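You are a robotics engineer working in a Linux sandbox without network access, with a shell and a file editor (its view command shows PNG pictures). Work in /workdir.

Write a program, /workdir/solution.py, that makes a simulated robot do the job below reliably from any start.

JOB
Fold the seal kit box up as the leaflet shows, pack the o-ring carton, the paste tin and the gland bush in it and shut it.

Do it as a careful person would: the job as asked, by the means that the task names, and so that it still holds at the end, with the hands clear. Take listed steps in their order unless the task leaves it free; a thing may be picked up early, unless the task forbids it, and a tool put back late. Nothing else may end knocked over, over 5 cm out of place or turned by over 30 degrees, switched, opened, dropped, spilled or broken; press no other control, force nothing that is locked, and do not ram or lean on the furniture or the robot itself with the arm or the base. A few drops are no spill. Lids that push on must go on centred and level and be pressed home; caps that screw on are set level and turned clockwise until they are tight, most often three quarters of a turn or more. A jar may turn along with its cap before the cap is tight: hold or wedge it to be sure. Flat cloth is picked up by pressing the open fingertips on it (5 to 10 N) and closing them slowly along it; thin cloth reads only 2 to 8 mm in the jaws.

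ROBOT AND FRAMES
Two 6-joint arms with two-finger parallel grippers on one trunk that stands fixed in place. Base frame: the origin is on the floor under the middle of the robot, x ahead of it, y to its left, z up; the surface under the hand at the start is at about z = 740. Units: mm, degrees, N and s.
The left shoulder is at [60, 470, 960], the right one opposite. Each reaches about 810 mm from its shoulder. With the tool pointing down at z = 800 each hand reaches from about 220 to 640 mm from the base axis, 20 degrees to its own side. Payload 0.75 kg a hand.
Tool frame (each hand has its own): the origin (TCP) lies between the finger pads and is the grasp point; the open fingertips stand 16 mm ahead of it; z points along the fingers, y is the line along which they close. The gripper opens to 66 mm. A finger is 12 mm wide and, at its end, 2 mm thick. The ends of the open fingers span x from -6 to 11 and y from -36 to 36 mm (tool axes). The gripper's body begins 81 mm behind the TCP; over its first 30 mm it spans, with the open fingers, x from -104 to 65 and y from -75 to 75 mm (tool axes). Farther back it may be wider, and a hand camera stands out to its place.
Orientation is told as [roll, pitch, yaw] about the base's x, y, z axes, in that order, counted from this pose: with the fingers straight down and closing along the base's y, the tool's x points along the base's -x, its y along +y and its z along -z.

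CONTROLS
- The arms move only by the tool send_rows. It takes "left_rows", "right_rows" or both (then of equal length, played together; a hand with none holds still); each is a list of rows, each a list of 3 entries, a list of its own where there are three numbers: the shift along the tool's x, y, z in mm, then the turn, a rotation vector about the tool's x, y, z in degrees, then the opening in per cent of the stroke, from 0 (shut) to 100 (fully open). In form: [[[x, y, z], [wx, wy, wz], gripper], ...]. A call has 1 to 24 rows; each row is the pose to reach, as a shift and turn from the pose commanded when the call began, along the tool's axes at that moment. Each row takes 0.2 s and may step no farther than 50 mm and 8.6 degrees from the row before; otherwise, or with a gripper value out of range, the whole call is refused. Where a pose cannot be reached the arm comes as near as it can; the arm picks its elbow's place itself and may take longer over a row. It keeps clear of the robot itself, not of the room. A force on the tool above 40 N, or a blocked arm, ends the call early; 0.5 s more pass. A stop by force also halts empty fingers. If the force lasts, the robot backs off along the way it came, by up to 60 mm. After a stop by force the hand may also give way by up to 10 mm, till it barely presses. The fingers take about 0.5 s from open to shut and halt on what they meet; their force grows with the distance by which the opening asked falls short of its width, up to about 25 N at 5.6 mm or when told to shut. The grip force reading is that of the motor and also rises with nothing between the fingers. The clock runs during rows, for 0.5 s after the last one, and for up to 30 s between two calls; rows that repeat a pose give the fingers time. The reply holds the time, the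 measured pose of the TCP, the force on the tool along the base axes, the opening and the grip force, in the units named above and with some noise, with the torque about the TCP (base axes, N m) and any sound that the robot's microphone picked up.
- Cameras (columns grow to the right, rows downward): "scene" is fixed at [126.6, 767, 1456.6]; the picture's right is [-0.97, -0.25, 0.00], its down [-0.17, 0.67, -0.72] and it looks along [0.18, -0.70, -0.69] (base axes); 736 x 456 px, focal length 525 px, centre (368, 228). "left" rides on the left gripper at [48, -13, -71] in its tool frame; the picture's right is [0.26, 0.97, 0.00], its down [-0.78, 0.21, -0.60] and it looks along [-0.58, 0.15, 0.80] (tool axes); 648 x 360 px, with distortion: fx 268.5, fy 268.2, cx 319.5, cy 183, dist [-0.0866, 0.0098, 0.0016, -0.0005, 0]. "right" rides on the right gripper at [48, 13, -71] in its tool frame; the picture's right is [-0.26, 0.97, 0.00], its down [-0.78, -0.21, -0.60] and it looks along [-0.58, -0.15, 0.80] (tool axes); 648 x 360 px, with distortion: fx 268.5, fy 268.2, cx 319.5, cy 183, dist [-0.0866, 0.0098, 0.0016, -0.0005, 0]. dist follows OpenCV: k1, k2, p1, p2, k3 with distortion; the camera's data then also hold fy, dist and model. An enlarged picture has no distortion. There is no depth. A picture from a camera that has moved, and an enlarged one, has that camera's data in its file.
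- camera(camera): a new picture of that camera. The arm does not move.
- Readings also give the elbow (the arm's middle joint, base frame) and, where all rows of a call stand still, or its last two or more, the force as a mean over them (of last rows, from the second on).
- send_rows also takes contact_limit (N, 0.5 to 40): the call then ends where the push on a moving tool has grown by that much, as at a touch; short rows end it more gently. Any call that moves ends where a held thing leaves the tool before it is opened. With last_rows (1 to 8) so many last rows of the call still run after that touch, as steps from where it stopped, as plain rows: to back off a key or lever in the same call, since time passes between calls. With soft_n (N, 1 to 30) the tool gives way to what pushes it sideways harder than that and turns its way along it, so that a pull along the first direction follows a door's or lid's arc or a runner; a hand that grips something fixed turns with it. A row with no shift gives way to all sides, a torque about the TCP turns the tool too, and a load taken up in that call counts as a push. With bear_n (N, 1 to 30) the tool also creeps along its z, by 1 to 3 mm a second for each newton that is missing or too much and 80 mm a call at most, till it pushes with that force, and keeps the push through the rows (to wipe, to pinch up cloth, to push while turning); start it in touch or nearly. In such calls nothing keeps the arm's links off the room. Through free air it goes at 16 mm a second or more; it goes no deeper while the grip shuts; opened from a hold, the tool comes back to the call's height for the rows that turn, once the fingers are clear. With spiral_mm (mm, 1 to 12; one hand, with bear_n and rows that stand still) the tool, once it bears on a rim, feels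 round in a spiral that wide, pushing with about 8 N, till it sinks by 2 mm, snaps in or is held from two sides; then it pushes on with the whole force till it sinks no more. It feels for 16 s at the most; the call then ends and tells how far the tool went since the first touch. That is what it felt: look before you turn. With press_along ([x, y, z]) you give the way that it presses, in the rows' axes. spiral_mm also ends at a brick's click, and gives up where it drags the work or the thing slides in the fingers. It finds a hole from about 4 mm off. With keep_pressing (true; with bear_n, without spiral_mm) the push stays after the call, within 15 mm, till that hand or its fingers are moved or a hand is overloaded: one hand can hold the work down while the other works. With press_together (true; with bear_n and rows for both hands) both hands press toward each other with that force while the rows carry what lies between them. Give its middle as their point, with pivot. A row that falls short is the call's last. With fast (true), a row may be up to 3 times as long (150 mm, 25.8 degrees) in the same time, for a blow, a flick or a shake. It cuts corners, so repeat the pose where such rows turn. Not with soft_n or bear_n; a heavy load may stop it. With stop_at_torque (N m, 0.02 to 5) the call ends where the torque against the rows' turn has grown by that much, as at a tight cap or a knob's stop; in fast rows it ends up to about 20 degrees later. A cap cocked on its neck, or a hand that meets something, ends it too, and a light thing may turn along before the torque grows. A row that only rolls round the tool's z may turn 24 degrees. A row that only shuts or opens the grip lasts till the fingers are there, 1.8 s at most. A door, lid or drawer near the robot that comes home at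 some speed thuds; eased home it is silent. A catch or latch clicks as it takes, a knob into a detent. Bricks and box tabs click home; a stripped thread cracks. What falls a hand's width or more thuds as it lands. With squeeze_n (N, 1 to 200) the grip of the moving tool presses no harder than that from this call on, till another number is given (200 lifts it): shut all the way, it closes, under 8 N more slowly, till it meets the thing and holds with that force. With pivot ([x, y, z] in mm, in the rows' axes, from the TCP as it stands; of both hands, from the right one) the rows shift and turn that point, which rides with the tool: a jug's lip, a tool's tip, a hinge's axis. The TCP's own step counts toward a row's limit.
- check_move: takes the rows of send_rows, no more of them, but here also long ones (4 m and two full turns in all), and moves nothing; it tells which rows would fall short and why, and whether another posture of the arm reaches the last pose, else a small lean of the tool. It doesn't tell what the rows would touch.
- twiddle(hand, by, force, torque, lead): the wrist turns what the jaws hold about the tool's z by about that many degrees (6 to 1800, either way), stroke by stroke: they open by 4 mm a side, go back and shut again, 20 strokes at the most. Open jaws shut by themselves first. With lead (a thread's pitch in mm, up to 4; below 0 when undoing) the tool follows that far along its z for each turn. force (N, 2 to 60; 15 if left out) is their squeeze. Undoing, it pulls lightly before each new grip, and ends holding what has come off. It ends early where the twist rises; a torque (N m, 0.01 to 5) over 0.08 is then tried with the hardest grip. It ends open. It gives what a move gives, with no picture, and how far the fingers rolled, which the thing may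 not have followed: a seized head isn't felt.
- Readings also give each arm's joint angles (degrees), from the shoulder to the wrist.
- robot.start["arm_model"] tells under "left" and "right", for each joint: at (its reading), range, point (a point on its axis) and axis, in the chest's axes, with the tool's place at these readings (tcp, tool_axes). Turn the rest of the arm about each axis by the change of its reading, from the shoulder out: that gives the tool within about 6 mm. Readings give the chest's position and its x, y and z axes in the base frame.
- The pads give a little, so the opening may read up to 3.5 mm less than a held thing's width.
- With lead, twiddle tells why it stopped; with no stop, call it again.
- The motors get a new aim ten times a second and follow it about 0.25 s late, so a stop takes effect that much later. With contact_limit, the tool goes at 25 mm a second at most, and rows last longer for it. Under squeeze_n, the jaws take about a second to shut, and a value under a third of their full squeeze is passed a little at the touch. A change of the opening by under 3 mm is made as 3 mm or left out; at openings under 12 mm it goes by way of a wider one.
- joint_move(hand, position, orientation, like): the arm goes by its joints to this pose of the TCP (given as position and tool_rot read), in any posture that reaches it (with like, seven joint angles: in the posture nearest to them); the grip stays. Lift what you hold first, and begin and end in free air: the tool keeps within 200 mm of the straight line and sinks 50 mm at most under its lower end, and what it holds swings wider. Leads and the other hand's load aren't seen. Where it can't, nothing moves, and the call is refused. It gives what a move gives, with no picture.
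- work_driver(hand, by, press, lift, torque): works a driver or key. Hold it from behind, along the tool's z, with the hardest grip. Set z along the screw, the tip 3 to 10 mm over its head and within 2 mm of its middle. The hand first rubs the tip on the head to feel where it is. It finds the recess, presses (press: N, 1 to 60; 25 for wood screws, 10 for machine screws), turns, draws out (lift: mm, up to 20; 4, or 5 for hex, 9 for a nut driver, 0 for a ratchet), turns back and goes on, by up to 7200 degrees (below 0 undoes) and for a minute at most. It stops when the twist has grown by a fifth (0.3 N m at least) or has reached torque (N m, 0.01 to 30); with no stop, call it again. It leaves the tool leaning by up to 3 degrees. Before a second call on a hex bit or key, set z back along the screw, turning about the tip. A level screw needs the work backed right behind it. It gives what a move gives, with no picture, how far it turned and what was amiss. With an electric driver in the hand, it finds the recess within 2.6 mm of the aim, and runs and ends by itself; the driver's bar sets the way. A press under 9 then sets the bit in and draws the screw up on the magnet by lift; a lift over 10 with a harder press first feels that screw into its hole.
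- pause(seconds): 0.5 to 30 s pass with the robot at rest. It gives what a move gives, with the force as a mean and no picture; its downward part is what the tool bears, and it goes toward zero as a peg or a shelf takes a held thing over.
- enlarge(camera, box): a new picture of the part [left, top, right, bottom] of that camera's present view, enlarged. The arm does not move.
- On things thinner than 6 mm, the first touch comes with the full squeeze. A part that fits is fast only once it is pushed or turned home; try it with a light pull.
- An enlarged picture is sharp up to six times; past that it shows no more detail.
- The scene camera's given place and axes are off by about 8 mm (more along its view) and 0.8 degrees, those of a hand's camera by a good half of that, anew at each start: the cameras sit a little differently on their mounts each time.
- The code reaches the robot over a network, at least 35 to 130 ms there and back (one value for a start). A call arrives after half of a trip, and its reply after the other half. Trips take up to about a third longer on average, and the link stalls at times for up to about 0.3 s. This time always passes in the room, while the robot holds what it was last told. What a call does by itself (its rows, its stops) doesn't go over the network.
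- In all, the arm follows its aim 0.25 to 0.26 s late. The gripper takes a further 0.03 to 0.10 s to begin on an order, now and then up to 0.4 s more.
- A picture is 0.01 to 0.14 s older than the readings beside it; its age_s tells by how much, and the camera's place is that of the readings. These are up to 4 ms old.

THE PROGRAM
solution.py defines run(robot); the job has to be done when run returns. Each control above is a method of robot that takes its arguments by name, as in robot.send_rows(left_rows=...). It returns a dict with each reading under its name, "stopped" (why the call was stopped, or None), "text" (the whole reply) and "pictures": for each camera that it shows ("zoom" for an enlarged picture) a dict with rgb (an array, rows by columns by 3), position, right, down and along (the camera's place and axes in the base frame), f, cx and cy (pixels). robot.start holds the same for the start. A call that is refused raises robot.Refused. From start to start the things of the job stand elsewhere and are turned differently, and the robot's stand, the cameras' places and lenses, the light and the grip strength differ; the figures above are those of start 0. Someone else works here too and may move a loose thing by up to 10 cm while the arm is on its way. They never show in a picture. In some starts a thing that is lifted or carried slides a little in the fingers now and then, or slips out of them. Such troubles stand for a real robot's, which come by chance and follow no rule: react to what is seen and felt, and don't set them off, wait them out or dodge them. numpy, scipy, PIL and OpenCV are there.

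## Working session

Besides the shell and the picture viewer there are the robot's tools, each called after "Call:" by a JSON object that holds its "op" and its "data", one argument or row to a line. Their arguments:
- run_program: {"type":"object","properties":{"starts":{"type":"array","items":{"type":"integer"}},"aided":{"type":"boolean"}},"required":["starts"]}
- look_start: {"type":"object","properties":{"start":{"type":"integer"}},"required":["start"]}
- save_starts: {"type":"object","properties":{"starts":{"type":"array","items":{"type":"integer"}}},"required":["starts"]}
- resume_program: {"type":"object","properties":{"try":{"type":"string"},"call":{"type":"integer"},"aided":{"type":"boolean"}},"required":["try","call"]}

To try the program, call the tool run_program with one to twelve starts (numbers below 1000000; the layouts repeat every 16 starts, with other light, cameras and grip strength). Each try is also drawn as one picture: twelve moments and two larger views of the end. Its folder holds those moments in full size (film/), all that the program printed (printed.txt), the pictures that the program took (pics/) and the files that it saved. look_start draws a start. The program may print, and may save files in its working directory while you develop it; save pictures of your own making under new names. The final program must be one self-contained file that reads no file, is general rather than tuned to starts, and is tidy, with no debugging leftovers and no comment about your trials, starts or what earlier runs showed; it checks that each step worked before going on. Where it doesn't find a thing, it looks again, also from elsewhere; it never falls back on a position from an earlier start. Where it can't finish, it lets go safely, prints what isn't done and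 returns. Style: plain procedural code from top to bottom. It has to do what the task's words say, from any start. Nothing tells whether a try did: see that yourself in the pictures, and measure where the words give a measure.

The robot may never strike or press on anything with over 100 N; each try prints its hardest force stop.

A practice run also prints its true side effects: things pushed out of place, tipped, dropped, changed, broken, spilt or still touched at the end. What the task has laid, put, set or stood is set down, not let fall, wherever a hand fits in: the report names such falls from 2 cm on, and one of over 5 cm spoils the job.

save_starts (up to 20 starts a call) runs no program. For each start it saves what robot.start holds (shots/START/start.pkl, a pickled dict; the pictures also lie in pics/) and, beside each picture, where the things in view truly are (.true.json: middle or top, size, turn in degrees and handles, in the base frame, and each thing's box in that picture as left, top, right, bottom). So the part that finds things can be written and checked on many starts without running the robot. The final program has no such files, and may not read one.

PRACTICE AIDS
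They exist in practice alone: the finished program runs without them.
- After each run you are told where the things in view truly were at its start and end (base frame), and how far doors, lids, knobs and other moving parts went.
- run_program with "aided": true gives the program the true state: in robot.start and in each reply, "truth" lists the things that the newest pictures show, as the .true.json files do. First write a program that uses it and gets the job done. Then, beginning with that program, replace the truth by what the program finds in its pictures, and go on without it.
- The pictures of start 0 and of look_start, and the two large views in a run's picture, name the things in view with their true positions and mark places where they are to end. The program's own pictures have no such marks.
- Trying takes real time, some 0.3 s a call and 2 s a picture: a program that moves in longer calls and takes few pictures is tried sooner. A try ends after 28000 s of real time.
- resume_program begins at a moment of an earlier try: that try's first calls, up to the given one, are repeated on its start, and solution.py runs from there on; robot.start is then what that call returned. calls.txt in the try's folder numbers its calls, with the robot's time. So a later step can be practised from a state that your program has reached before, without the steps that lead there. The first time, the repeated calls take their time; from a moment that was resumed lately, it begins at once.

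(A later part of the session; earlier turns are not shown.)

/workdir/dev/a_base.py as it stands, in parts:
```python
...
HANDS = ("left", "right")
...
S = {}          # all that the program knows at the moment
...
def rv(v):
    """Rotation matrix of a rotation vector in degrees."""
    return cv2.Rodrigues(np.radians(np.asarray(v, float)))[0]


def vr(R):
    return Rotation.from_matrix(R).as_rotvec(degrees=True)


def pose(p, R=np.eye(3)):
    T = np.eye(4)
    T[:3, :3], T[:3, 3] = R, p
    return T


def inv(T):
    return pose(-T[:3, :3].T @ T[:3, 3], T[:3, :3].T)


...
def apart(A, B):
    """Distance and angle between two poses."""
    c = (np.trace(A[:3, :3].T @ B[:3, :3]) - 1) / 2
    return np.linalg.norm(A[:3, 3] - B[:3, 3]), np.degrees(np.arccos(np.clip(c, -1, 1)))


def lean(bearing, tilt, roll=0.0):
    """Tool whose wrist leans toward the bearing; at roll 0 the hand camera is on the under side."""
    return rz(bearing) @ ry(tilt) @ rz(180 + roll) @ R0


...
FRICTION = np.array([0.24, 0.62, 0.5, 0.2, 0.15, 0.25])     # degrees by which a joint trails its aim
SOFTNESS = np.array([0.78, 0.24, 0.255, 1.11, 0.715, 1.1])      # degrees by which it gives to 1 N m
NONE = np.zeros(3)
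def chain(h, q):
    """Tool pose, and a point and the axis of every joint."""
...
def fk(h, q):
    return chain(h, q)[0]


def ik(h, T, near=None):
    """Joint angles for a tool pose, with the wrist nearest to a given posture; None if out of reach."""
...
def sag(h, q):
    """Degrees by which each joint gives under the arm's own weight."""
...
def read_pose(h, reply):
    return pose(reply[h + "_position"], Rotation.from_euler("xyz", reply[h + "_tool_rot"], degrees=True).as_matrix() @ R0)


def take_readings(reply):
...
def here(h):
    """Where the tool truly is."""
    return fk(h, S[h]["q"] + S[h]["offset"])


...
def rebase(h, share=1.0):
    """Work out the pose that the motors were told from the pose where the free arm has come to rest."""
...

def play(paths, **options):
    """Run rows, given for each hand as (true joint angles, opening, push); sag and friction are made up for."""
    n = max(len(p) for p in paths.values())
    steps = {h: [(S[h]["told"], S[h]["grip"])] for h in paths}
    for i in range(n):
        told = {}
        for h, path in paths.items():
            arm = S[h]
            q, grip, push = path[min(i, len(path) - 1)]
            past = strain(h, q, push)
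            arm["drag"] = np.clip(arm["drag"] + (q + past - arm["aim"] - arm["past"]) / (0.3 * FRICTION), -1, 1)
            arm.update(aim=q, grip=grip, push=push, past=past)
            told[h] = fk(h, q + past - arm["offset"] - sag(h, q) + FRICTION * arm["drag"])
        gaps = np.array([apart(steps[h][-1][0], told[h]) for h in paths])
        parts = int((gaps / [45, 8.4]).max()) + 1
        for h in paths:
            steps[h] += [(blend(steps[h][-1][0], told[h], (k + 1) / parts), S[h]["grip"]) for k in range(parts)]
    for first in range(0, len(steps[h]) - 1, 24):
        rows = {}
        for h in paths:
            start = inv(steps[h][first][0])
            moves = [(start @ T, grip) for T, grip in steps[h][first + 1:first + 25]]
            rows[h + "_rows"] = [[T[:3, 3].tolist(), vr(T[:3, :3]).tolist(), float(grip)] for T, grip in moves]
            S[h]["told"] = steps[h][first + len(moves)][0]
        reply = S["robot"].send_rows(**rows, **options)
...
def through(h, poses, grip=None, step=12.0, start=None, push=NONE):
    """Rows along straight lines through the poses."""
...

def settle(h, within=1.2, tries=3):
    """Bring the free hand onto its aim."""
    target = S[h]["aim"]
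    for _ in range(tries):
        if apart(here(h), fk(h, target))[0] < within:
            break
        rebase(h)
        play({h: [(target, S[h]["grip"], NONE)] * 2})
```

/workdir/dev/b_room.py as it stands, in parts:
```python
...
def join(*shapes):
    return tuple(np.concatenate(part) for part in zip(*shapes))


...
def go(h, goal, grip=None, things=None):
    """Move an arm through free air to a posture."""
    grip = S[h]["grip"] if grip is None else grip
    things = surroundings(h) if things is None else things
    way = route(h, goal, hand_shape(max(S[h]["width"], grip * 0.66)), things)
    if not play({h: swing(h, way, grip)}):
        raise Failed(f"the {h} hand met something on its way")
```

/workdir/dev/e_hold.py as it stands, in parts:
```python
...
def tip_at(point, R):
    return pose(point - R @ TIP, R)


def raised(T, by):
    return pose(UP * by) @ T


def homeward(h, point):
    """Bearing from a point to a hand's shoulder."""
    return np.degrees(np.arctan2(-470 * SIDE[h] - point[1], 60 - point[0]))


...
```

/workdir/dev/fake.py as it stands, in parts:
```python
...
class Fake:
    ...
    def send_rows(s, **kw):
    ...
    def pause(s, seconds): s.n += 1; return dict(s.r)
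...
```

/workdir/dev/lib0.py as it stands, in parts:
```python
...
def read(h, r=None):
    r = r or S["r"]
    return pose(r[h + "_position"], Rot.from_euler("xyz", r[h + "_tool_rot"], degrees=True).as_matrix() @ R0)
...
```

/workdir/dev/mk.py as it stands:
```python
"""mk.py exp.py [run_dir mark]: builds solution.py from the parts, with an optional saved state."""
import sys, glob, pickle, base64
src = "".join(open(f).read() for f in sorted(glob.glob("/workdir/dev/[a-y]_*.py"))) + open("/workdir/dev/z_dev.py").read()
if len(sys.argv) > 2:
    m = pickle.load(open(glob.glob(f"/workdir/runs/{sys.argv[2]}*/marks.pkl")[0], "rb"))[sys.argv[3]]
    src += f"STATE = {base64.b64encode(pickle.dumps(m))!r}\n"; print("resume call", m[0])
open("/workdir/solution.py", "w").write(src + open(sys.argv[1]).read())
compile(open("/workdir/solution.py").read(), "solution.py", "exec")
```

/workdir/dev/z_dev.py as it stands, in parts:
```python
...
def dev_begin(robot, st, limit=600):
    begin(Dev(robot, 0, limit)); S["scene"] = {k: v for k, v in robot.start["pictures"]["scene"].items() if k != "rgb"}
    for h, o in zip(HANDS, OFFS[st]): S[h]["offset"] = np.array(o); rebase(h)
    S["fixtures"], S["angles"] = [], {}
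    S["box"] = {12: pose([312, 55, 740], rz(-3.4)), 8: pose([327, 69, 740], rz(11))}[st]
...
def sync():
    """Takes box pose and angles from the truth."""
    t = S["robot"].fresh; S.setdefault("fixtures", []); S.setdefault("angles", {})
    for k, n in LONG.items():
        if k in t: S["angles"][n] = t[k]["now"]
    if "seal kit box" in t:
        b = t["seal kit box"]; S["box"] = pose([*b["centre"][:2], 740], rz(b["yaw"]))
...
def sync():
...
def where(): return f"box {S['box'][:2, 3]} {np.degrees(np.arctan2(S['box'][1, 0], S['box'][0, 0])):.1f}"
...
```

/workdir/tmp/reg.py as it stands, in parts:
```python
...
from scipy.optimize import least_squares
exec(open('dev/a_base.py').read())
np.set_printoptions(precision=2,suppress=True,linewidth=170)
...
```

```bash
cd /workdir; cat > tmp/fr.py <<'E'
import sys, pickle, glob
exec("".join(open(f).read() for f in sorted(glob.glob("/workdir/dev/[a-y]_*.py"))))
np.set_printoptions(precision=2, suppress=True, linewidth=200)
log = pickle.load(open("runs/036_start12/log.pkl", "rb")); st = pickle.load(open("shots/12/start.pkl", "rb"))
for h in HANDS:
    T = read_pose(h, st); q0 = ik(h, T, np.delete(np.array(st[h + "_joint angles"]), 2)); told = fk(h, q0 - sag(h, q0)); last = q0
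    print(h, "sag0", sag(h, q0))
    for e in log:
        if e["h"] != h: continue
        if e["n"] > 96: break
        r = e["rows"][-1]; told = told @ pose(r[0], rv(r[1]))
        q = ik(h, e["T"], np.delete(np.array(e["j"], float), 2)); qt = ik(h, told, q)
        _, pts, ax = chain(h, q); tau = ((np.cross(e["T"][:3, 3] - pts, e["F"]) / 1000 + e["M"]) * ax).sum(1)
        if e["n"] < 12 or e["n"] > 66: print(e["n"], len(e["rows"]), "dev", qt - q + sag(h, q), "model", FRICTION * e["drag"], "byF", -tau * SOFTNESS, "moved", q - last)
        last = q
E
python3 tmp/fr.py | cut -c1-190
```

```text
left sag0 [ 0.    1.04  0.55  0.04  0.01 -0.  ]
1 15 dev [-0.27  0.58 -0.33  0.18  0.08 -0.64] model [-0.24  0.62 -0.5   0.2  -0.15 -0.25] byF [ 0.07 -0.22 -0.65  0.04 -1.44 -0.05] moved [ -13.92   31.57   -5.08    1.75  -24.78 -106.8 ]
2 3 dev [-0.27  0.66  0.37  0.12  0.14 -0.44] model [-0.24  0.62  0.43  0.2  -0.15 -0.25] byF [ 0.09  0.41  0.27  0.02  0.1  -0.05] moved [ 0.    1.72  0.51  0.08 -2.14 -0.29]
3 2 dev [-0.28  0.76 -0.23  0.02  0.67 -0.32] model [-0.24  0.62  0.24 -0.08  0.15 -0.25] byF [ 0.04  0.24  0.12 -0.08  0.02 -0.11] moved [-0.01 -0.06  0.35 -0.25  0.07 -0.32]
4 2 dev [-0.28  0.29 -0.08  0.26 -0.19  0.28] model [-0.24  0.62 -0.5   0.2   0.15  0.17] byF [-0.05 -0.4  -0.83  0.13 -1.62  0.07] moved [-0.02  0.59 -1.33  0.21  1.1  -0.05]
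5 4 dev [-0.36  2.93  1.43 -0.28 -0.01 -0.04] model [-0.24  0.62  0.5  -0.2  -0.15  0.04] byF [-0.51  3.3   2.08 -0.54  0.72  0.03] moved [ 0.08  0.35  0.75 -0.34 -1.75  0.15]
6 21 dev [ 0.11  1.61  0.98  0.16 -0.15  0.16] model [ 0.24  0.62  0.5  -0.2   0.15  0.25] byF [-0.3   1.51  1.03  1.27 -0.18 -0.01] moved [ 15.65 -13.15  38.33 -70.96 -29.    71.19]
7 7 dev [-0.2  -0.93  0.21  0.12  0.07 -0.46] model [-0.24 -0.62  0.5   0.2   0.15 -0.25] byF [-0.42 -0.32  0.28  0.19  0.84 -0.08] moved [-0.42 -4.16  0.28  3.64  1.6  -5.62]
8 4 dev [-0.19 -0.79 -0.81  0.11  0.32 -0.32] model [-0.24 -0.62 -0.5   0.2   0.15 -0.25] byF [-0.29 -0.55 -0.35 -0.6   0.12 -0.05] moved [ -0.05 -12.19  -3.16  12.7    7.63 -18.33]
10 10 dev [-0.28  0.89 -1.    0.5   0.42 -0.57] model [-0.24  0.62 -0.5   0.2   0.15 -0.25] byF [ 0.03 -0.33 -0.81  0.04 -1.67 -0.07] moved [-15.35  26.62 -35.32  54.7   22.85 -46.57]
11 3 dev [-0.27  0.86  0.06  0.14  0.22 -0.46] model [-0.24  0.62  0.43  0.2  -0.15 -0.25] byF [-0.01  0.39  0.24  0.01  0.04 -0.05] moved [-0.01  1.79  0.21  0.39 -2.21 -0.2 ]
68 21 dev [-0.52 -0.65  0.6   0.25 -0.13 -0.6 ] model [-0.24 -0.62  0.5   0.2   0.15 -0.25] byF [-0.37  0.08  0.52 -0.29  0.79 -0.03] moved [ -17.26  -25.72   12.45    8.75    2.41 -151.96]
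74 11 dev [-0.36  0.48 -0.39  0.09 -0.03 -0.68] model [-0.24  0.62 -0.5   0.2  -0.15 -0.25] byF [-0.07 -0.21 -0.71 -0.09 -1.33 -0.08] moved [-15.06  56.29 -38.64   0.36  -3.    -5.66]
75 2 dev [-0.32  0.4   0.15 -0.17 -0.   -0.19] model [-0.24  0.62  0.5   0.06 -0.14 -0.25] byF [-0.26 -0.04 -0.28 -0.24 -0.54 -0.1 ] moved [-0.32  0.36  0.87  0.07 -0.02 -0.95]
76 2 dev [-0.13 -0.04 -0.37 -0.07 -0.09  0.3 ] model [-0.09  0.35 -0.5  -0.2  -0.06  0.25] byF [ 0.01 -0.26 -0.61 -0.04 -1.    0.07] moved [ 0.01  0.1  -0.94 -0.47  0.2   0.5 ]
77 2 dev [ 0.05 -0.8   0.6   0.49 -0.08 -0.17] model [ 0.03 -0.24  0.5   0.2  -0.15  0.2 ] byF [0.04 0.16 0.73 0.19 1.37 0.12] moved [-0.02 -0.01  0.51  0.21 -0.28  0.4 ]
78 24 dev [ 0.61  0.65 -0.54  0.14 -0.02  0.42] model [ 0.24  0.62 -0.5   0.2   0.15  0.25] byF [ 0.52 -0.06 -0.69  0.3  -1.3   0.05] moved [ 8.89 -2.36  9.76  0.3  -7.64  8.71]
79 3 dev [ 0.43  0.63 -0.57  0.11  0.03  0.37] model [ 0.24  0.62 -0.5   0.2   0.15  0.25] byF [ 0.2  -0.09 -0.65  0.18 -1.21  0.11] moved [ 0.84  2.4  -4.25  0.02  1.85  0.71]
80 2 dev [ 0.35  0.48 -0.15  0.   -0.54  0.2 ] model [ 0.24  0.62 -0.5  -0.2  -0.15  0.25] byF [ 0.26 -0.1  -0.73  0.09 -1.43  0.06] moved [ 0.29  0.53 -0.56 -0.46  0.16  0.22]
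81 2 dev [-0.01 -0.14  0.72  0.12 -0.18 -0.5 ] model [-0.03  0.1   0.5   0.2  -0.15 -0.25] byF [-0.06  0.47  0.69 -0.02  0.86 -0.06] moved [ 0.   -0.05  0.54  0.58 -0.63  0.01]
82 2 dev [-0.27 -0.61  0.2  -0.15 -0.14 -0.47] model [-0.24 -0.26  0.11 -0.2   0.15 -0.25] byF [ 0.26 -0.11  0.09 -0.02  0.35 -0.1 ] moved [-0.03  0.    0.01 -0.42  0.62 -0.21]
84 9 dev [-0.26 -1.28  0.06  0.01 -0.35 -0.53] model [-0.24 -0.62 -0.5  -0.2   0.15 -0.25] byF [ 0.06 -0.3  -0.14 -0.06  0.09 -0.09] moved [-4.49 -9.54  8.59 -0.15  1.   -4.43]
86 4 dev [-0.23 -1.28 -0.02  0.04 -0.16 -0.2 ] model [-0.24 -0.62 -0.5  -0.2   0.15 -0.25] byF [-0.17 -0.36 -0.31 -0.15 -0.12 -0.08] moved [-0.01 -8.23 -9.06 -0.01 17.18 -0.34]
88 7 dev [ 0.29 -0.81  0.74  0.   -0.38  0.32] model [ 0.24 -0.62  0.5  -0.2  -0.15  0.23] byF [0.03 0.15 0.63 0.06 0.84 0.08] moved [  9.12 -39.19  33.18   0.15  -9.29  -0.09]
93 7 dev [ 0.12  0.5   0.64  0.06 -0.55 -0.15] model [ 0.24  0.62  0.5  -0.2  -0.15 -0.25] byF [-0.03  0.25  0.27 -0.03  0.14  0.02] moved [  5.54  26.94  12.94  -0.24 -24.68  -0.17]
94 2 dev [ 0.01  0.28  0.19  0.08 -0.1   0.47] model [ 0.19  0.62  0.22  0.2  -0.15  0.25] byF [-0.15  0.09 -0.08  0.08 -0.26  0.11] moved [ 0.05  0.42  0.08  0.76 -0.89  0.29]
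95 2 dev [-0.28 -0.71 -0.36  0.03 -0.03 -0.15] model [-0.02 -0.14 -0.34 -0.2   0.15  0.25] byF [ 0.05 -0.33 -0.28 -0.01 -0.04  0.  ] moved [ 0.01 -0.   -0.18 -0.72  0.69  0.74]
96 2 dev [-0.16 -0.78 -0.25  0.07 -0.03 -0.33] model [-0.24 -0.62 -0.29  0.2  -0.15 -0.25] byF [-0.24 -0.29 -0.19 -0.11  0.02 -0.  ] moved [-0.41 -0.63 -0.04  0.73 -0.53 -0.94]
right sag0 [ 0.    0.83  0.55  0.03  0.02 -0.  ]
69 16 dev [ 0.12  0.62 -0.64 -0.15 -0.35  0.77] model [ 0.24  0.62 -0.5   0.2  -0.15  0.25] byF [ 0.08 -0.1  -0.67  0.31 -1.5   0.11] moved [ 18.86  45.38 -30.99   7.6  -32.03 105.13]
70 2 dev [-0.38  0.32 -0.37 -0.14  0.01  0.22] model [-0.16  0.59 -0.5  -0.2  -0.15  0.25] byF [ 0.24 -0.22 -0.47  0.13 -0.92  0.02] moved [-0.01  0.26 -0.4  -0.77 -0.56  1.07]
71 2 dev [-0.37 -0.78 -0.03  0.2   0.37 -0.33] model [-0.24 -0.29  0.37  0.2   0.15 -0.25] byF [-0.13 -0.    0.47 -0.1   1.13 -0.  ] moved [-0.2  -0.04  0.77  0.47  0.31 -0.51]
72 2 dev [ 0.01 -1.01 -0.53 -0.06 -0.03 -0.23] model [ 0.07 -0.62 -0.5  -0.09  0.15 -0.25] byF [ 0.13 -0.65 -0.41  0.07 -0.21 -0.09] moved [ 0.02 -0.3  -0.89 -0.09  0.45 -0.15]
73 9 dev [ 0.19  3.57  1.98 -0.7   0.9  -0.1 ] model [ 0.24  0.62  0.5  -0.2   0.15  0.25] byF [ 0.29  3.35  2.08 -0.51  1.3   0.01] moved [ 0.58  5.87 -4.64 -0.41 -0.83  0.85]
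85 5 dev [-0.19 -1.17  0.7   0.02 -0.08 -0.  ] model [-0.24 -0.62  0.5   0.2   0.15 -0.25] byF [-0.18  0.1   0.74 -0.17  1.67 -0.02] moved [-0.69 -5.71  4.43  0.62  0.88 -1.07]
89 3 dev [ 0.03 -0.9   0.    0.2   0.1  -0.03] model [-0.24 -0.62  0.5   0.2  -0.15 -0.25] byF [-0.02 -0.01  0.62 -0.1   1.21  0.  ] moved [-6.35 -9.12 18.24  1.89 -8.87 -3.14]
90 2 dev [ 0.29  0.27 -0.64 -0.15  0.12  0.49] model [ 0.24  0.15 -0.05 -0.18  0.03  0.25] byF [-0.16 -0.06 -0.2   0.14 -0.39  0.11] moved [ 0.62 -0.16 -0.09 -0.13  0.21  0.34]
91 2 dev [-0.04  0.71 -0.95 -0.56  0.33  0.78] model [-0.24  0.62 -0.3  -0.12 -0.15  0.25] byF [-0.34 -0.15 -0.57  0.02 -1.05  0.03] moved [-0.37  0.42 -0.03  0.52 -0.53 -0.28]
92 9 dev [ 0.16  3.8   1.86 -0.81  1.07 -0.04] model [ 0.24  0.62  0.5  -0.2   0.15  0.25] byF [ 0.13  3.55  2.26 -0.82  1.48 -0.23] moved [ 0.93  5.52 -3.97 -0.34 -1.28  0.95]
```

```bash
cd /workdir; python3 - <<'E'
s = open('dev/a_base.py').read()
s = s.replace('def play(paths, **options):', 'def play(paths, ease=1, **options):')
s = s.replace("parts = int((gaps / [45, 8.4]).max()) + 1", "parts = max(ease, int((gaps / [45, 8.4]).max()) + 1)")
s = s.replace('''            for h in paths:
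                S[h].update(drag=np.zeros(6), past=np.zeros(6), push=NONE)''', '''            for h in HANDS:
                S[h].update(drag=np.zeros(6), past=np.zeros(6), push=NONE)''')
a = s.index('def settle')
s = s[:a] + '''def settle(h, within=1.2, tries=4, ease=6, gain=1.0):
    """Bring the free hand onto its aim."""
    target = S[h]["aim"]
    for _ in range(tries):
        if apart(here(h), fk(h, target))[0] < within:
            break
        rebase(h)
        play({h: [(target, S[h]["grip"], NONE)]}, ease=ease)
'''
open('dev/a_base.py', 'w').write(s)
E
cat > dev/x22.py <<'E'
def settle2(h, within=1.2, tries=4, ease=6, gain=1.0):
    arm = S[h]; target = arm["aim"]; out = []
    for _ in range(tries):
        out.append(apart(here(h), fk(h, target))[0])
        if out[-1] < within: return out
        e = target - arm["q"] - arm["offset"]
        drag = np.where(np.abs(e) > 0.06, np.clip(arm["drag"] + np.sign(e) * gain, -1, 1), arm["drag"])
        qt = ik(h, arm["told"], arm["q"]) + np.where(np.abs(e) > 0.06, e, 0) + FRICTION * (drag - arm["drag"])
        M = inv(arm["told"]) @ fk(h, qt); arm.update(told=fk(h, qt), drag=drag)
        take_readings(S["robot"].send_rows(**{h + "_rows": [[(M[:3, 3] * k / ease).tolist(), (vr(M[:3, :3]) * k / ease).tolist(), arm["grip"]] for k in range(1, ease + 1)]}))
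    return out + [apart(here(h), fk(h, target))[0]]
def run(robot):
    dev_begin(robot, 12, 1500); sync(); rng = np.random.default_rng(1); h = "left"
    for mode in range(4):
        rng = np.random.default_rng(1); print("mode", mode)
        for i in range(7):
            p = np.array([rng.uniform(290, 450), rng.uniform(60, 250), rng.uniform(790, 830)])
            q = ik(h, tip_at(p, lean(homeward(h, p), rng.uniform(0, 15), rng.uniform(-90, 90))))
            go(h, q, things=[])
            if mode == 0:
                out = [apart(here(h), fk(h, q))[0]]
                for k in range(4):
                    if out[-1] < 0.8: break
                    settle(h, 0.8, 1); out.append(apart(here(h), fk(h, q))[0])
            else: out = settle2(h, 0.8, 4, *[(6, 2.0), (6, 1.0), (2, 1.0)][mode - 1])
            T = raised(fk(h, q), -25); play({h: through(h, [T], step=6)})
            print(np.round(out, 1), "after descent", here(h)[:3, 3] - T[:3, 3])
E
python3 dev/mk.py dev/x22.py; timeout 100 python3 dev/fake.py 12 | tail -3
```

```text
[0.] after descent [0. 0. 0.]
[0.] after descent [-0.  0. -0.]
calls 56
```

Call:
{"op": "run_program", "data": {
  "starts": [12],
  "aided": true
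}}

```text
start 12: the program ran to its end; ended at 271 s after 151 calls; force stops 0; side effects: none; picture: runs/037_start12/film.png
truly, at the start (base frame, mm): seal kit box middle [312.0, 55.0, 741.0], turned -3.0 degrees; o-ring carton middle [492.0, -113.0, 750.0], turned -86.0 degrees; seal kit box inside top [312.0, 57.0, 743.0], turned -3.0 degrees; paste tin middle [343.0, -240.0, 749.0], turned -52.0 degrees; gland bush middle [261.0, -166.0, 750.0], turned -93.0 degrees; jack ram middle [432.0, -407.0, 820.0], turned -90.0 degrees; seal kit box inner wall middle [302.0, -109.0, 741.0], turned to -0.0 degrees (shut 90.0, open 0.0); seal kit box wall top middle [304.0, -81.0, 741.0], turned to -0.0 degrees (shut 90.0, open 0.0); wiper ring middle [344.0, -409.0, 769.0], turned -90.0 degrees; seal kit box right front ear middle [417.0, -58.0, 741.0], turned to -0.0 degrees (shut 90.0, open 0.0); seal kit box front wall middle [306.0, -52.0, 741.0], turned to -0.0 degrees (shut 90.0, open 0.0); seal kit box left side middle [200.0, 62.0, 741.0], turned to -0.0 degrees (shut 90.0, open 0.0); seal kit box back wall middle [318.0, 162.0, 741.0], turned to -0.0 degrees (shut 90.0, open 0.0); oil tank middle [512.0, -417.0, 808.0], turned -90.0 degrees; seal kit box left front ear middle [194.0, -46.0, 741.0], turned to -0.0 degrees (shut 90.0, open 0.0); seal kit box left back ear middle [206.0, 168.0, 741.0], turned to 0.0 degrees (shut 90.0, open 0.0)
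truly, at the end (base frame, mm): seal kit box middle [312.0, 55.0, 741.0], turned -3.0 degrees; o-ring carton middle [492.0, -113.0, 750.0], turned -86.0 degrees; seal kit box inside top [312.0, 57.0, 743.0], turned -3.0 degrees; paste tin middle [343.0, -240.0, 749.0], turned -52.0 degrees; gland bush middle [261.0, -166.0, 750.0], turned -93.0 degrees; seal kit box right side middle [424.0, 49.0, 741.0], turned to 0.0 degrees (shut 90.0, open 0.0); seal kit box right back ear middle [430.0, 156.0, 741.0], turned to 0.0 degrees (shut 90.0, open 0.0); seal kit box back wall middle [318.0, 162.0, 741.0], turned to -0.0 degrees (shut 90.0, open 0.0); seal kit box right front ear middle [417.0, -58.0, 741.0], turned to -0.0 degrees (shut 90.0, open 0.0); seal kit box front wall middle [306.0, -52.0, 741.0], turned to -0.0 degrees (shut 90.0, open 0.0); seal kit box left side middle [200.0, 62.0, 741.0], turned to -0.0 degrees (shut 90.0, open 0.0); seal kit box wall top middle [304.0, -81.0, 741.0], turned to -0.0 degrees (shut 90.0, open 0.0); seal kit box right lid wing middle [425.0, 262.0, 741.0], turned to 0.0 degrees (shut 90.0, open 0.0); seal kit box lid middle [323.0, 264.0, 741.0], turned to 0.0 degrees (shut 90.0, open 0.0); seal kit box left back ear middle [206.0, 168.0, 741.0], turned to 0.0 degrees (shut 90.0, open 0.0); seal kit box inner wall middle [302.0, -109.0, 741.0], turned to -0.0 degrees (shut 90.0, open 0.0)
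truly, parts that move: seal kit box inner wall turns from 90 (shut) to 0 (open) degrees: -0 at the start, -0 to -0 on the way, -0 at the end; seal kit box wall top turns from 90 (shut) to 0 (open) degrees: -0 at the start, -0 to -0 on the way, -0 at the end; seal kit box right front ear turns from 90 (shut) to 0 (open) degrees: -0 at the start, -0 to -0 on the way, -0 at the end; seal kit box front wall turns from 90 (shut) to 0 (open) degrees: -0 at the start, -0 to -0 on the way, -0 at the end; seal kit box left side turns from 90 (shut) to 0 (open) degrees: -0 at the start, -0 to -0 on the way, -0 at the end; seal kit box back wall turns from 90 (shut) to 0 (open) degrees: -0 at the start, -0 to -0 on the way, -0 at the end; seal kit box left front ear turns from 90 (shut) to 0 (open) degrees: -0 at the start, -0 to -0 on the way, -0 at the end; seal kit box left back ear turns from 90 (shut) to 0 (open) degrees: 0 at the start, 0 to 0 on the way, 0 at the end
mode 0
[2.5 1.3 2.2 2.8 4.4] after descent [-1.8  2.  -2.7]
[3.3 2.5 2.2 3.  2.1] after descent [-1.4  1.8  0.1]
[0.5] after descent [-1.   0.1 -0.2]
[3.6 2.4 4.7 2.8 1.8] after descent [1.7 0.2 2.3]
[0.7] after descent [0.7 0.5 1.4]
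[4.3 3.4 1.6 3.6 2.2] after descent [ 0.4 -2.4  2.1]
[2.6 2.  2.  2.9 2.8] after descent [-0.5 -0.2 -2.3]
mode 1
[4.  1.  1.6 2.6 1.8] after descent [-1.   0.1 -4.7]
[3.5 0.9 0.9 1.1 1.7] after descent [-1.1  0.8 -4. ]
[4.5 1.9 2.3 2.6 1. ] after descent [ 0.7  1.2 -2.7]
[3.3 1.8 2.5 1.5 1.3] after descent [-1.7 -1.1 -2.3]
[4.7 1.5 1.5 3.5 2.2] after descent [-1.   0.4 -2.9]
[4.2 0.9 1.6 2.2 2.5] after descent [-1.9  0.4 -2.6]
[3.1 2.7 2.2 0.7] after descent [-1.5 -0.3 -2.7]
mode 2
[3.7 1.2 0.8] after descent [-3.   1.  -4.3]
[3.9 0.4] after descent [-0.4  1.1 -3.2]
[4.3 1.2 3.8 3.  3.7] after descent [-0.5  1.  -3.9]
[3.7 2.9 2.6 1.3 4.6] after descent [-0.   0.1 -3.4]
[5.2 1.9 4.2 5.1 6.7] after descent [-3.4 -0.9 -2.7]
[4.8 1.4 3.  2.  4.1] after descent [ 1.1  1.8 -4.1]
[4.6 1.4 3.9 2.9 2.6] after descent [-2.5 -1.5 -1.9]
mode 3
[3.5 1.6 3.2 3.7 2. ] after descent [-2.   0.4 -4.1]
[3.3 0.8 1.5 1.8 1.2] after descent [-2.1  0.6 -3.8]
[4.1 2.3 5.1 5.3 3.4] after descent [-0.1  1.  -3.7]
[2.9 1.1 1.4 4.3 2. ] after descent [-1.8  0.  -2.9]
[5.9 1.9 3.8 4.2 5. ] after descent [ 1.5  3.2 -3.5]
[4.9 0.4] after descent [-0.8  1.1 -3.1]
[4.6 2.  3.7 2.  3.3] after descent [-0.5  0.7 -2.4]
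```

```bash
cd /workdir; cat > tmp/fr.py <<'E'
import sys, pickle, glob
exec("".join(open(f).read() for f in sorted(glob.glob("/workdir/dev/[a-y]_*.py"))))
np.set_printoptions(precision=2, suppress=True, linewidth=200, sign=" ", floatmode="fixed")
log = pickle.load(open("runs/037_start12/log.pkl", "rb")); st = pickle.load(open("shots/12/start.pkl", "rb"))
h = "left"
T = read_pose(h, st); q0 = ik(h, T, np.delete(np.array(st[h + "_joint angles"]), 2)); told = fk(h, q0 - sag(h, q0)); last = q0; lt = q0
for e in log:
    r = e["rows"][-1]; told = told @ pose(r[0], rv(r[1]))
    q = ik(h, e["T"], np.delete(np.array(e["j"], float), 2)); qt = ik(h, told, q)
    if 35 < e["n"] < 66 or 76 < e["n"] < 92: print(e["n"], len(e["rows"]), "dtold", np.clip(qt - lt, -9, 9)[:5], "dq", np.clip(q - last, -9, 9)[:5], "dev", (qt - q + sag(h, q))[:5], e["j"][2])
    last = q; lt = qt
E
python3 tmp/fr.py | cut -c1-190
```

```text
36 6 dtold [-0.22 -0.63  0.00 -0.08  0.72] dq [-0.34 -0.65  0.02 -0.00  0.73] dev [-0.38 -0.93  0.48  0.07  0.14] 0.0
37 6 dtold [ 0.60 -0.00 -0.00 -0.06 -0.61] dq [ 0.23 -0.25  0.09 -0.81 -0.21] dev [-0.01 -0.68  0.39  0.82 -0.26] 0.0
38 6 dtold [-0.58  1.52 -0.00  1.15 -0.10] dq [-0.43  0.49  0.17  2.50 -0.35] dev [-0.15  0.35  0.22 -0.54 -0.01] 0.0
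39 6 dtold [ 0.80 -1.46 -1.21 -2.17  0.54] dq [ 0.38 -0.19 -0.54 -2.65  0.59] dev [ 0.26 -0.92 -0.45 -0.06 -0.07] 0.0
40 5 dtold [-0.10  5.71  1.81  1.20 -5.02] dq [-0.01  4.69  0.76  1.06 -4.99] dev [ 0.18  0.13  0.56  0.09 -0.11] 0.0
41 9 dtold [ 4.24 -4.17 -7.26  0.33  9.00] dq [ 3.98 -3.22 -6.01  0.35  9.00] dev [ 0.44 -0.82 -0.63  0.05  0.32] 0.0
42 6 dtold [ 0.26 -0.47 -0.07 -0.81  0.27] dq [ 0.46 -0.45 -0.26 -0.78  0.56] dev [ 0.24 -0.84 -0.43  0.03  0.02] 0.0
43 6 dtold [-0.67  0.00  1.19  0.73 -0.59] dq [-0.20 -0.14  0.35  0.69 -0.35] dev [-0.23 -0.70  0.41  0.07 -0.21] 0.0
44 6 dtold [ 0.00  1.36 -1.16 -0.76  0.36] dq [-0.20  0.03 -0.15 -0.16  0.13] dev [-0.03  0.63 -0.59 -0.54  0.01] 0.0
45 6 dtold [ 0.68  0.09 -0.00 -0.20 -0.37] dq [ 0.19  0.36 -0.36 -0.11  0.01] dev [ 0.46  0.36 -0.23 -0.62 -0.37] 0.0
46 5 dtold [-0.25  3.77  1.83  0.71 -4.27] dq [ 0.01  3.71  1.48 -0.04 -5.09] dev [ 0.20  0.44  0.09  0.13  0.46] 0.0
47 8 dtold [ 0.57  6.29 -9.00  0.26  7.17] dq [ 0.62  6.44 -9.00  0.40  7.54] dev [ 0.15  0.46 -0.71 -0.01  0.12] 0.0
48 6 dtold [-0.01 -1.67 -0.12 -0.64 -0.01] dq [-0.02 -0.22 -0.46 -0.33  0.01] dev [ 0.16 -0.98 -0.36 -0.31  0.11] 0.0
49 6 dtold [ 0.00 -0.20  1.34  0.00 -0.00] dq [ 0.05 -0.40  0.82 -0.63 -0.15] dev [ 0.11 -0.79  0.16  0.32  0.26] 0.0
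50 6 dtold [-0.54  1.44 -1.49  0.97  0.19] dq [-0.06  0.14 -0.77  1.05  0.30] dev [-0.37  0.51 -0.56  0.23  0.14] 0.0
51 6 dtold [ 0.00  0.00  1.28 -0.88 -0.42] dq [-0.17  0.13  0.34 -0.16 -0.31] dev [-0.20  0.38  0.38 -0.49  0.03] 0.0
52 5 dtold [ 0.08  3.41  0.67  0.31 -3.73] dq [ 0.06  3.27  0.63 -0.55 -3.71] dev [-0.18  0.53  0.40  0.38  0.01] 0.0
53 4 dtold [ 9.00  4.87 -9.00  0.36  9.00] dq [ 9.00  4.71 -9.00  0.69  9.00] dev [-0.00  0.79 -0.97  0.04  0.48] 0.0
54 6 dtold [-0.64  0.00 -0.35 -0.70  0.37] dq [-0.31  0.30 -0.71 -0.37  0.78] dev [-0.34  0.50 -0.61 -0.29  0.06] 0.0
55 6 dtold [ 0.62 -1.59  1.36  0.00 -0.72] dq [-0.01  0.00 -0.04 -0.26 -0.16] dev [ 0.30 -1.09  0.80 -0.03 -0.49] 0.0
56 6 dtold [ 0.16 -0.35  0.40  0.65 -0.25] dq [ 0.15 -0.44  0.77  0.62 -0.64] dev [ 0.32 -1.00  0.43  0.00 -0.10] 0.0
57 6 dtold [ 0.00  1.33 -1.37 -0.77  0.69] dq [ 0.16 -0.01 -0.12 -0.72  0.37] dev [ 0.16  0.34 -0.83 -0.05  0.23] 0.0
58 5 dtold [-0.13  3.14  1.78  0.50 -3.75] dq [ 0.01  2.95  0.48  0.58 -3.39] dev [ 0.02  0.54  0.45 -0.13 -0.14] 0.0
59 22 dtold [-7.69 -9.00  9.00  0.63 -9.00] dq [-7.44 -7.88  9.00  0.75 -9.00] dev [-0.23 -0.75  0.12 -0.19  0.18] 0.0
60 6 dtold [ 0.56 -0.38 -1.29 -1.13  0.69] dq [ 0.07 -0.16 -0.75 -1.33  1.01] dev [ 0.25 -0.97 -0.41  0.01 -0.14] 0.0
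61 6 dtold [ 0.00 -0.21  1.46  1.01 -0.91] dq [ 0.07 -0.32  0.51  0.60 -0.95] dev [ 0.19 -0.86  0.53  0.43 -0.09] 0.0
62 6 dtold [ 0.01  1.35 -0.01 -0.00  0.64] dq [-0.05  0.05  0.36  0.75  0.36] dev [ 0.24  0.44  0.17 -0.33  0.19] 0.0
63 6 dtold [-0.00  0.06 -1.41 -1.14 -0.00] dq [ 0.06  0.12 -0.87 -1.09  0.34] dev [ 0.17  0.38 -0.37 -0.38 -0.16] 0.0
64 5 dtold [-0.06  3.24  1.98  0.97 -3.96] dq [ 0.00  3.08  1.23  0.23 -3.97] dev [ 0.11  0.55  0.35  0.36 -0.14] 0.0
65 3 dtold [-4.43 -2.53 -4.12 -0.37  9.00] dq [-3.98 -1.08 -3.23 -0.09  9.00] dev [-0.34 -0.91 -0.53  0.09  0.18] 0.0
77 6 dtold [ 0.43 -0.47 -0.57 -0.49  0.26] dq [ 0.15 -0.35 -0.12 -0.90  0.19] dev [ 0.19 -0.92 -0.08  0.15 -0.08] 0.0
78 6 dtold [-0.00 -0.12  0.00  0.62 -0.23] dq [ 0.08 -0.23  0.03  0.34  0.01] dev [ 0.11 -0.81 -0.11  0.42 -0.32] 0.0
79 5 dtold [-0.17  5.73  1.16 -0.04 -4.52] dq [-0.03  4.54  0.85  0.72 -4.73] dev [-0.03  0.41  0.16 -0.34 -0.11] 0.0
80 9 dtold [ 4.48 -4.17 -7.26  0.32  9.00] dq [ 4.44 -2.93 -6.38 -0.32  9.00] dev [ 0.01 -0.82 -0.66  0.28  0.33] 0.0
81 6 dtold [-0.41 -0.47 -0.09 -0.48  0.28] dq [-0.33 -0.32 -0.40  0.32  0.70] dev [-0.06 -0.97 -0.34 -0.51 -0.09] 0.0
82 5 dtold [ 0.19  5.22  1.89  0.23 -4.89] dq [ 0.03  3.89  1.00 -0.44 -4.67] dev [ 0.09  0.38  0.51  0.16 -0.30] 0.0
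83 8 dtold [ 0.81  6.29 -9.00  0.26  7.17] dq [ 0.57  6.30 -9.00  0.67  6.50] dev [ 0.32  0.53 -0.87 -0.25  0.40] 0.0
84 6 dtold [ 0.14 -0.97 -0.28 -0.97  0.32] dq [ 0.27  0.01 -0.76 -1.26  0.81] dev [ 0.20 -0.45 -0.39  0.05 -0.10] 0.0
85 6 dtold [-0.36 -0.98  0.97  0.70 -0.64] dq [-0.02 -0.43  0.06  0.43 -0.46] dev [-0.14 -1.00  0.52  0.32 -0.28] 0.0
86 6 dtold [-0.33  0.70  0.90  0.08  0.00] dq [-0.20 -0.18  1.18  0.22 -0.58] dev [-0.27 -0.13  0.24  0.18  0.31] 0.0
87 6 dtold [ 0.34  0.87 -1.27 -0.35  0.70] dq [-0.00  0.25 -0.36  0.09  0.67] dev [ 0.07  0.49 -0.67 -0.27  0.34] 0.0
88 5 dtold [-0.02  3.37  1.37  0.34 -4.35] dq [ 0.00  3.35  0.60 -0.06 -4.45] dev [ 0.05  0.53  0.08  0.14  0.44] 0.0
89 4 dtold [ 9.00  4.87 -9.00  0.27  9.00] dq [ 9.00  5.06 -9.00  0.47  9.00] dev [ 0.09  0.44 -0.51 -0.07  0.38] 0.0
90 6 dtold [-0.31 -1.02  0.61 -0.76  0.27] dq [-0.01  0.08 -0.16 -0.81  0.39] dev [-0.21 -0.66  0.26 -0.01  0.26] 0.0
91 6 dtold [-0.00 -1.11  0.77  0.46 -0.27] dq [-0.00 -0.74  0.68  0.33  0.04] dev [-0.21 -1.04  0.35  0.12 -0.06] 0.0
```

```bash
cd /workdir; cat > dev/x22.py <<'E'
def run(robot):
    dev_begin(robot, 12, 1500); sync(); rng = np.random.default_rng(1); h = "left"; np.set_printoptions(precision=2, sign=" ", floatmode="fixed")
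    for i in range(3):
        p = np.array([rng.uniform(290, 450), rng.uniform(60, 250), rng.uniform(790, 830)])
        q = ik(h, tip_at(p, lean(homeward(h, p), rng.uniform(0, 15), rng.uniform(-90, 90))))
        go(h, q, things=[]); print("drag", S[h]["drag"])
        for w in (0, 0.5, 0.5, 1, 2, 4, 8, 8):
            if w: take_readings(S["robot"].pause(seconds=w))
            print(w, S[h]["q"] + S[h]["offset"] - q, np.round(here(h)[:3, 3] - fk(h, q)[:3, 3], 1))
E
python3 dev/mk.py dev/x22.py; timeout 100 python3 dev/fake.py 12 | tail -1
```

```text
calls 24
```

Call:
{"op": "run_program", "data": {
  "starts": [12],
  "aided": true
}}

```text
start 12: the program ran to its end; ended at 92 s after 24 calls; force stops 0; side effects: none; picture: runs/038_start12/film.png
truly, at the start (base frame, mm): seal kit box middle [312.0, 55.0, 741.0], turned -3.0 degrees; o-ring carton middle [492.0, -113.0, 750.0], turned -86.0 degrees; seal kit box inside top [312.0, 57.0, 743.0], turned -3.0 degrees; paste tin middle [343.0, -240.0, 749.0], turned -52.0 degrees; gland bush middle [261.0, -166.0, 750.0], turned -93.0 degrees; jack ram middle [432.0, -407.0, 820.0], turned -90.0 degrees; seal kit box inner wall middle [302.0, -109.0, 741.0], turned to -0.0 degrees (shut 90.0, open 0.0); seal kit box wall top middle [304.0, -81.0, 741.0], turned to -0.0 degrees (shut 90.0, open 0.0); wiper ring middle [344.0, -409.0, 769.0], turned -90.0 degrees; seal kit box right front ear middle [417.0, -58.0, 741.0], turned to -0.0 degrees (shut 90.0, open 0.0); seal kit box front wall middle [306.0, -52.0, 741.0], turned to -0.0 degrees (shut 90.0, open 0.0); seal kit box left side middle [200.0, 62.0, 741.0], turned to -0.0 degrees (shut 90.0, open 0.0); seal kit box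 back wall middle [318.0, 162.0, 741.0], turned to -0.0 degrees (shut 90.0, open 0.0); oil tank middle [512.0, -417.0, 808.0], turned -90.0 degrees; seal kit box left front ear middle [194.0, -46.0, 741.0], turned to -0.0 degrees (shut 90.0, open 0.0); seal kit box left back ear middle [206.0, 168.0, 741.0], turned to 0.0 degrees (shut 90.0, open 0.0)
truly, at the end (base frame, mm): seal kit box middle [312.0, 55.0, 741.0], turned -3.0 degrees; o-ring carton middle [492.0, -113.0, 750.0], turned -86.0 degrees; seal kit box inside top [312.0, 57.0, 743.0], turned -3.0 degrees; paste tin middle [343.0, -240.0, 749.0], turned -52.0 degrees; gland bush middle [261.0, -166.0, 750.0], turned -93.0 degrees; seal kit box right back ear middle [430.0, 156.0, 741.0], turned to 0.0 degrees (shut 90.0, open 0.0); seal kit box back wall middle [318.0, 162.0, 741.0], turned to -0.0 degrees (shut 90.0, open 0.0); seal kit box right lid wing middle [425.0, 262.0, 741.0], turned to 0.0 degrees (shut 90.0, open 0.0); seal kit box right side middle [424.0, 49.0, 741.0], turned to 0.0 degrees (shut 90.0, open 0.0); seal kit box lid middle [323.0, 264.0, 741.0], turned to 0.0 degrees (shut 90.0, open 0.0); seal kit box left back ear middle [206.0, 168.0, 741.0], turned to 0.0 degrees (shut 90.0, open 0.0); seal kit box lid flap middle [329.0, 361.0, 741.0], turned to 0.0 degrees (shut 90.0, open 0.0); seal kit box left lid wing middle [222.0, 273.0, 741.0], turned to 0.0 degrees (shut 90.0, open 0.0); seal kit box right front ear middle [417.0, -58.0, 741.0], turned to -0.0 degrees (shut 90.0, open 0.0); seal kit box left side middle [200.0, 62.0, 741.0], turned to -0.0 degrees (shut 90.0, open 0.0); seal kit box front wall middle [306.0, -52.0, 741.0], turned to -0.0 degrees (shut 90.0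, open 0.0)
truly, parts that move: seal kit box inner wall turns from 90 (shut) to 0 (open) degrees: -0 at the start, -0 to -0 on the way, -0 at the end; seal kit box wall top turns from 90 (shut) to 0 (open) degrees: -0 at the start, -0 to -0 on the way, -0 at the end; seal kit box right front ear turns from 90 (shut) to 0 (open) degrees: -0 at the start, -0 to -0 on the way, -0 at the end; seal kit box front wall turns from 90 (shut) to 0 (open) degrees: -0 at the start, -0 to -0 on the way, -0 at the end; seal kit box left side turns from 90 (shut) to 0 (open) degrees: -0 at the start, -0 to -0 on the way, -0 at the end; seal kit box back wall turns from 90 (shut) to 0 (open) degrees: -0 at the start, -0 to -0 on the way, -0 at the end; seal kit box left front ear turns from 90 (shut) to 0 (open) degrees: -0 at the start, -0 to -0 on the way, -0 at the end; seal kit box left back ear turns from 90 (shut) to 0 (open) degrees: 0 at the start, 0 to 0 on the way, 0 at the end
drag [-1.00 -1.00  1.00 -1.00 -1.00 -1.00]
0 [-0.02  0.35  0.03 -0.12 -0.12  0.07] [-0.40  0.70 -2.40]
0.5 [-0.00  0.26  0.19 -0.22 -0.25 -0.02] [-0.80  1.00 -2.40]
0.5 [-0.00  0.24  0.22 -0.22 -0.26 -0.02] [-0.90  1.10 -2.40]
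1 [-0.02  0.23  0.24 -0.21 -0.27 -0.04] [-0.90  1.20 -2.40]
2 [-0.00  0.24  0.22 -0.22 -0.26 -0.02] [-0.90  1.10 -2.40]
4 [-0.03  0.16  0.27 -0.20 -0.23 -0.06] [-1.00  1.40 -2.10]
8 [-0.12  0.04  0.38 -0.05 -0.30 -0.28] [-1.00  1.80 -1.70]
8 [-0.11 -0.04  0.42 -0.23 -0.31 -0.10] [-0.90  2.00 -1.30]
drag [ 1.00  1.00 -1.00  0.04  1.00 -1.00]
0 [-0.16  0.30 -0.32  0.18  0.41 -0.06] [ 0.60  0.40 -0.90]
0.5 [-0.12  0.33 -0.33  0.18  0.19 -0.21] [ 1.00 -0.30 -0.90]
0.5 [-0.11  0.34 -0.35  0.18  0.19 -0.20] [ 1.00 -0.40 -0.90]
1 [-0.10  0.37 -0.39  0.17  0.21 -0.18] [ 1.10 -0.60 -0.90]
2 [-0.08  0.36 -0.36  0.17  0.09 -0.27] [ 1.20 -0.80 -0.90]
4 [-0.04  0.44 -0.47  0.17  0.12 -0.23] [ 1.40 -1.30 -1.00]
8 [ 0.01  0.49 -0.54  0.18  0.13 -0.28] [ 1.40 -1.80 -1.10]
8 [ 0.02  0.44 -0.55  0.19  0.20 -0.38] [ 1.30 -1.90 -0.70]
drag [ 1.00  1.00 -1.00  0.98  1.00  1.00]
0 [-0.07  0.15 -0.02  0.17  0.03  0.01] [-0.10  0.40 -1.20]
0.5 [-0.04  0.22 -0.15  0.16  0.09  0.05] [ 0.10 -0.10 -1.20]
0.5 [-0.01  0.23 -0.15  0.03  0.03  0.18] [ 0.30 -0.20 -1.20]
1 [ 0.00  0.27 -0.25  0.02  0.08  0.19] [ 0.50 -0.50 -1.10]
2 [-0.03  0.25 -0.25  0.15  0.02 -0.02] [ 0.70 -0.70 -0.90]
4 [ 0.01  0.31 -0.36  0.13  0.07  0.03] [ 0.80 -1.20 -0.90]
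8 [ 0.07  0.41 -0.47 -0.00  0.03  0.18] [ 1.10 -1.70 -1.10]
8 [ 0.11  0.47 -0.53 -0.02  0.04  0.23] [ 1.10 -2.10 -1.30]
```

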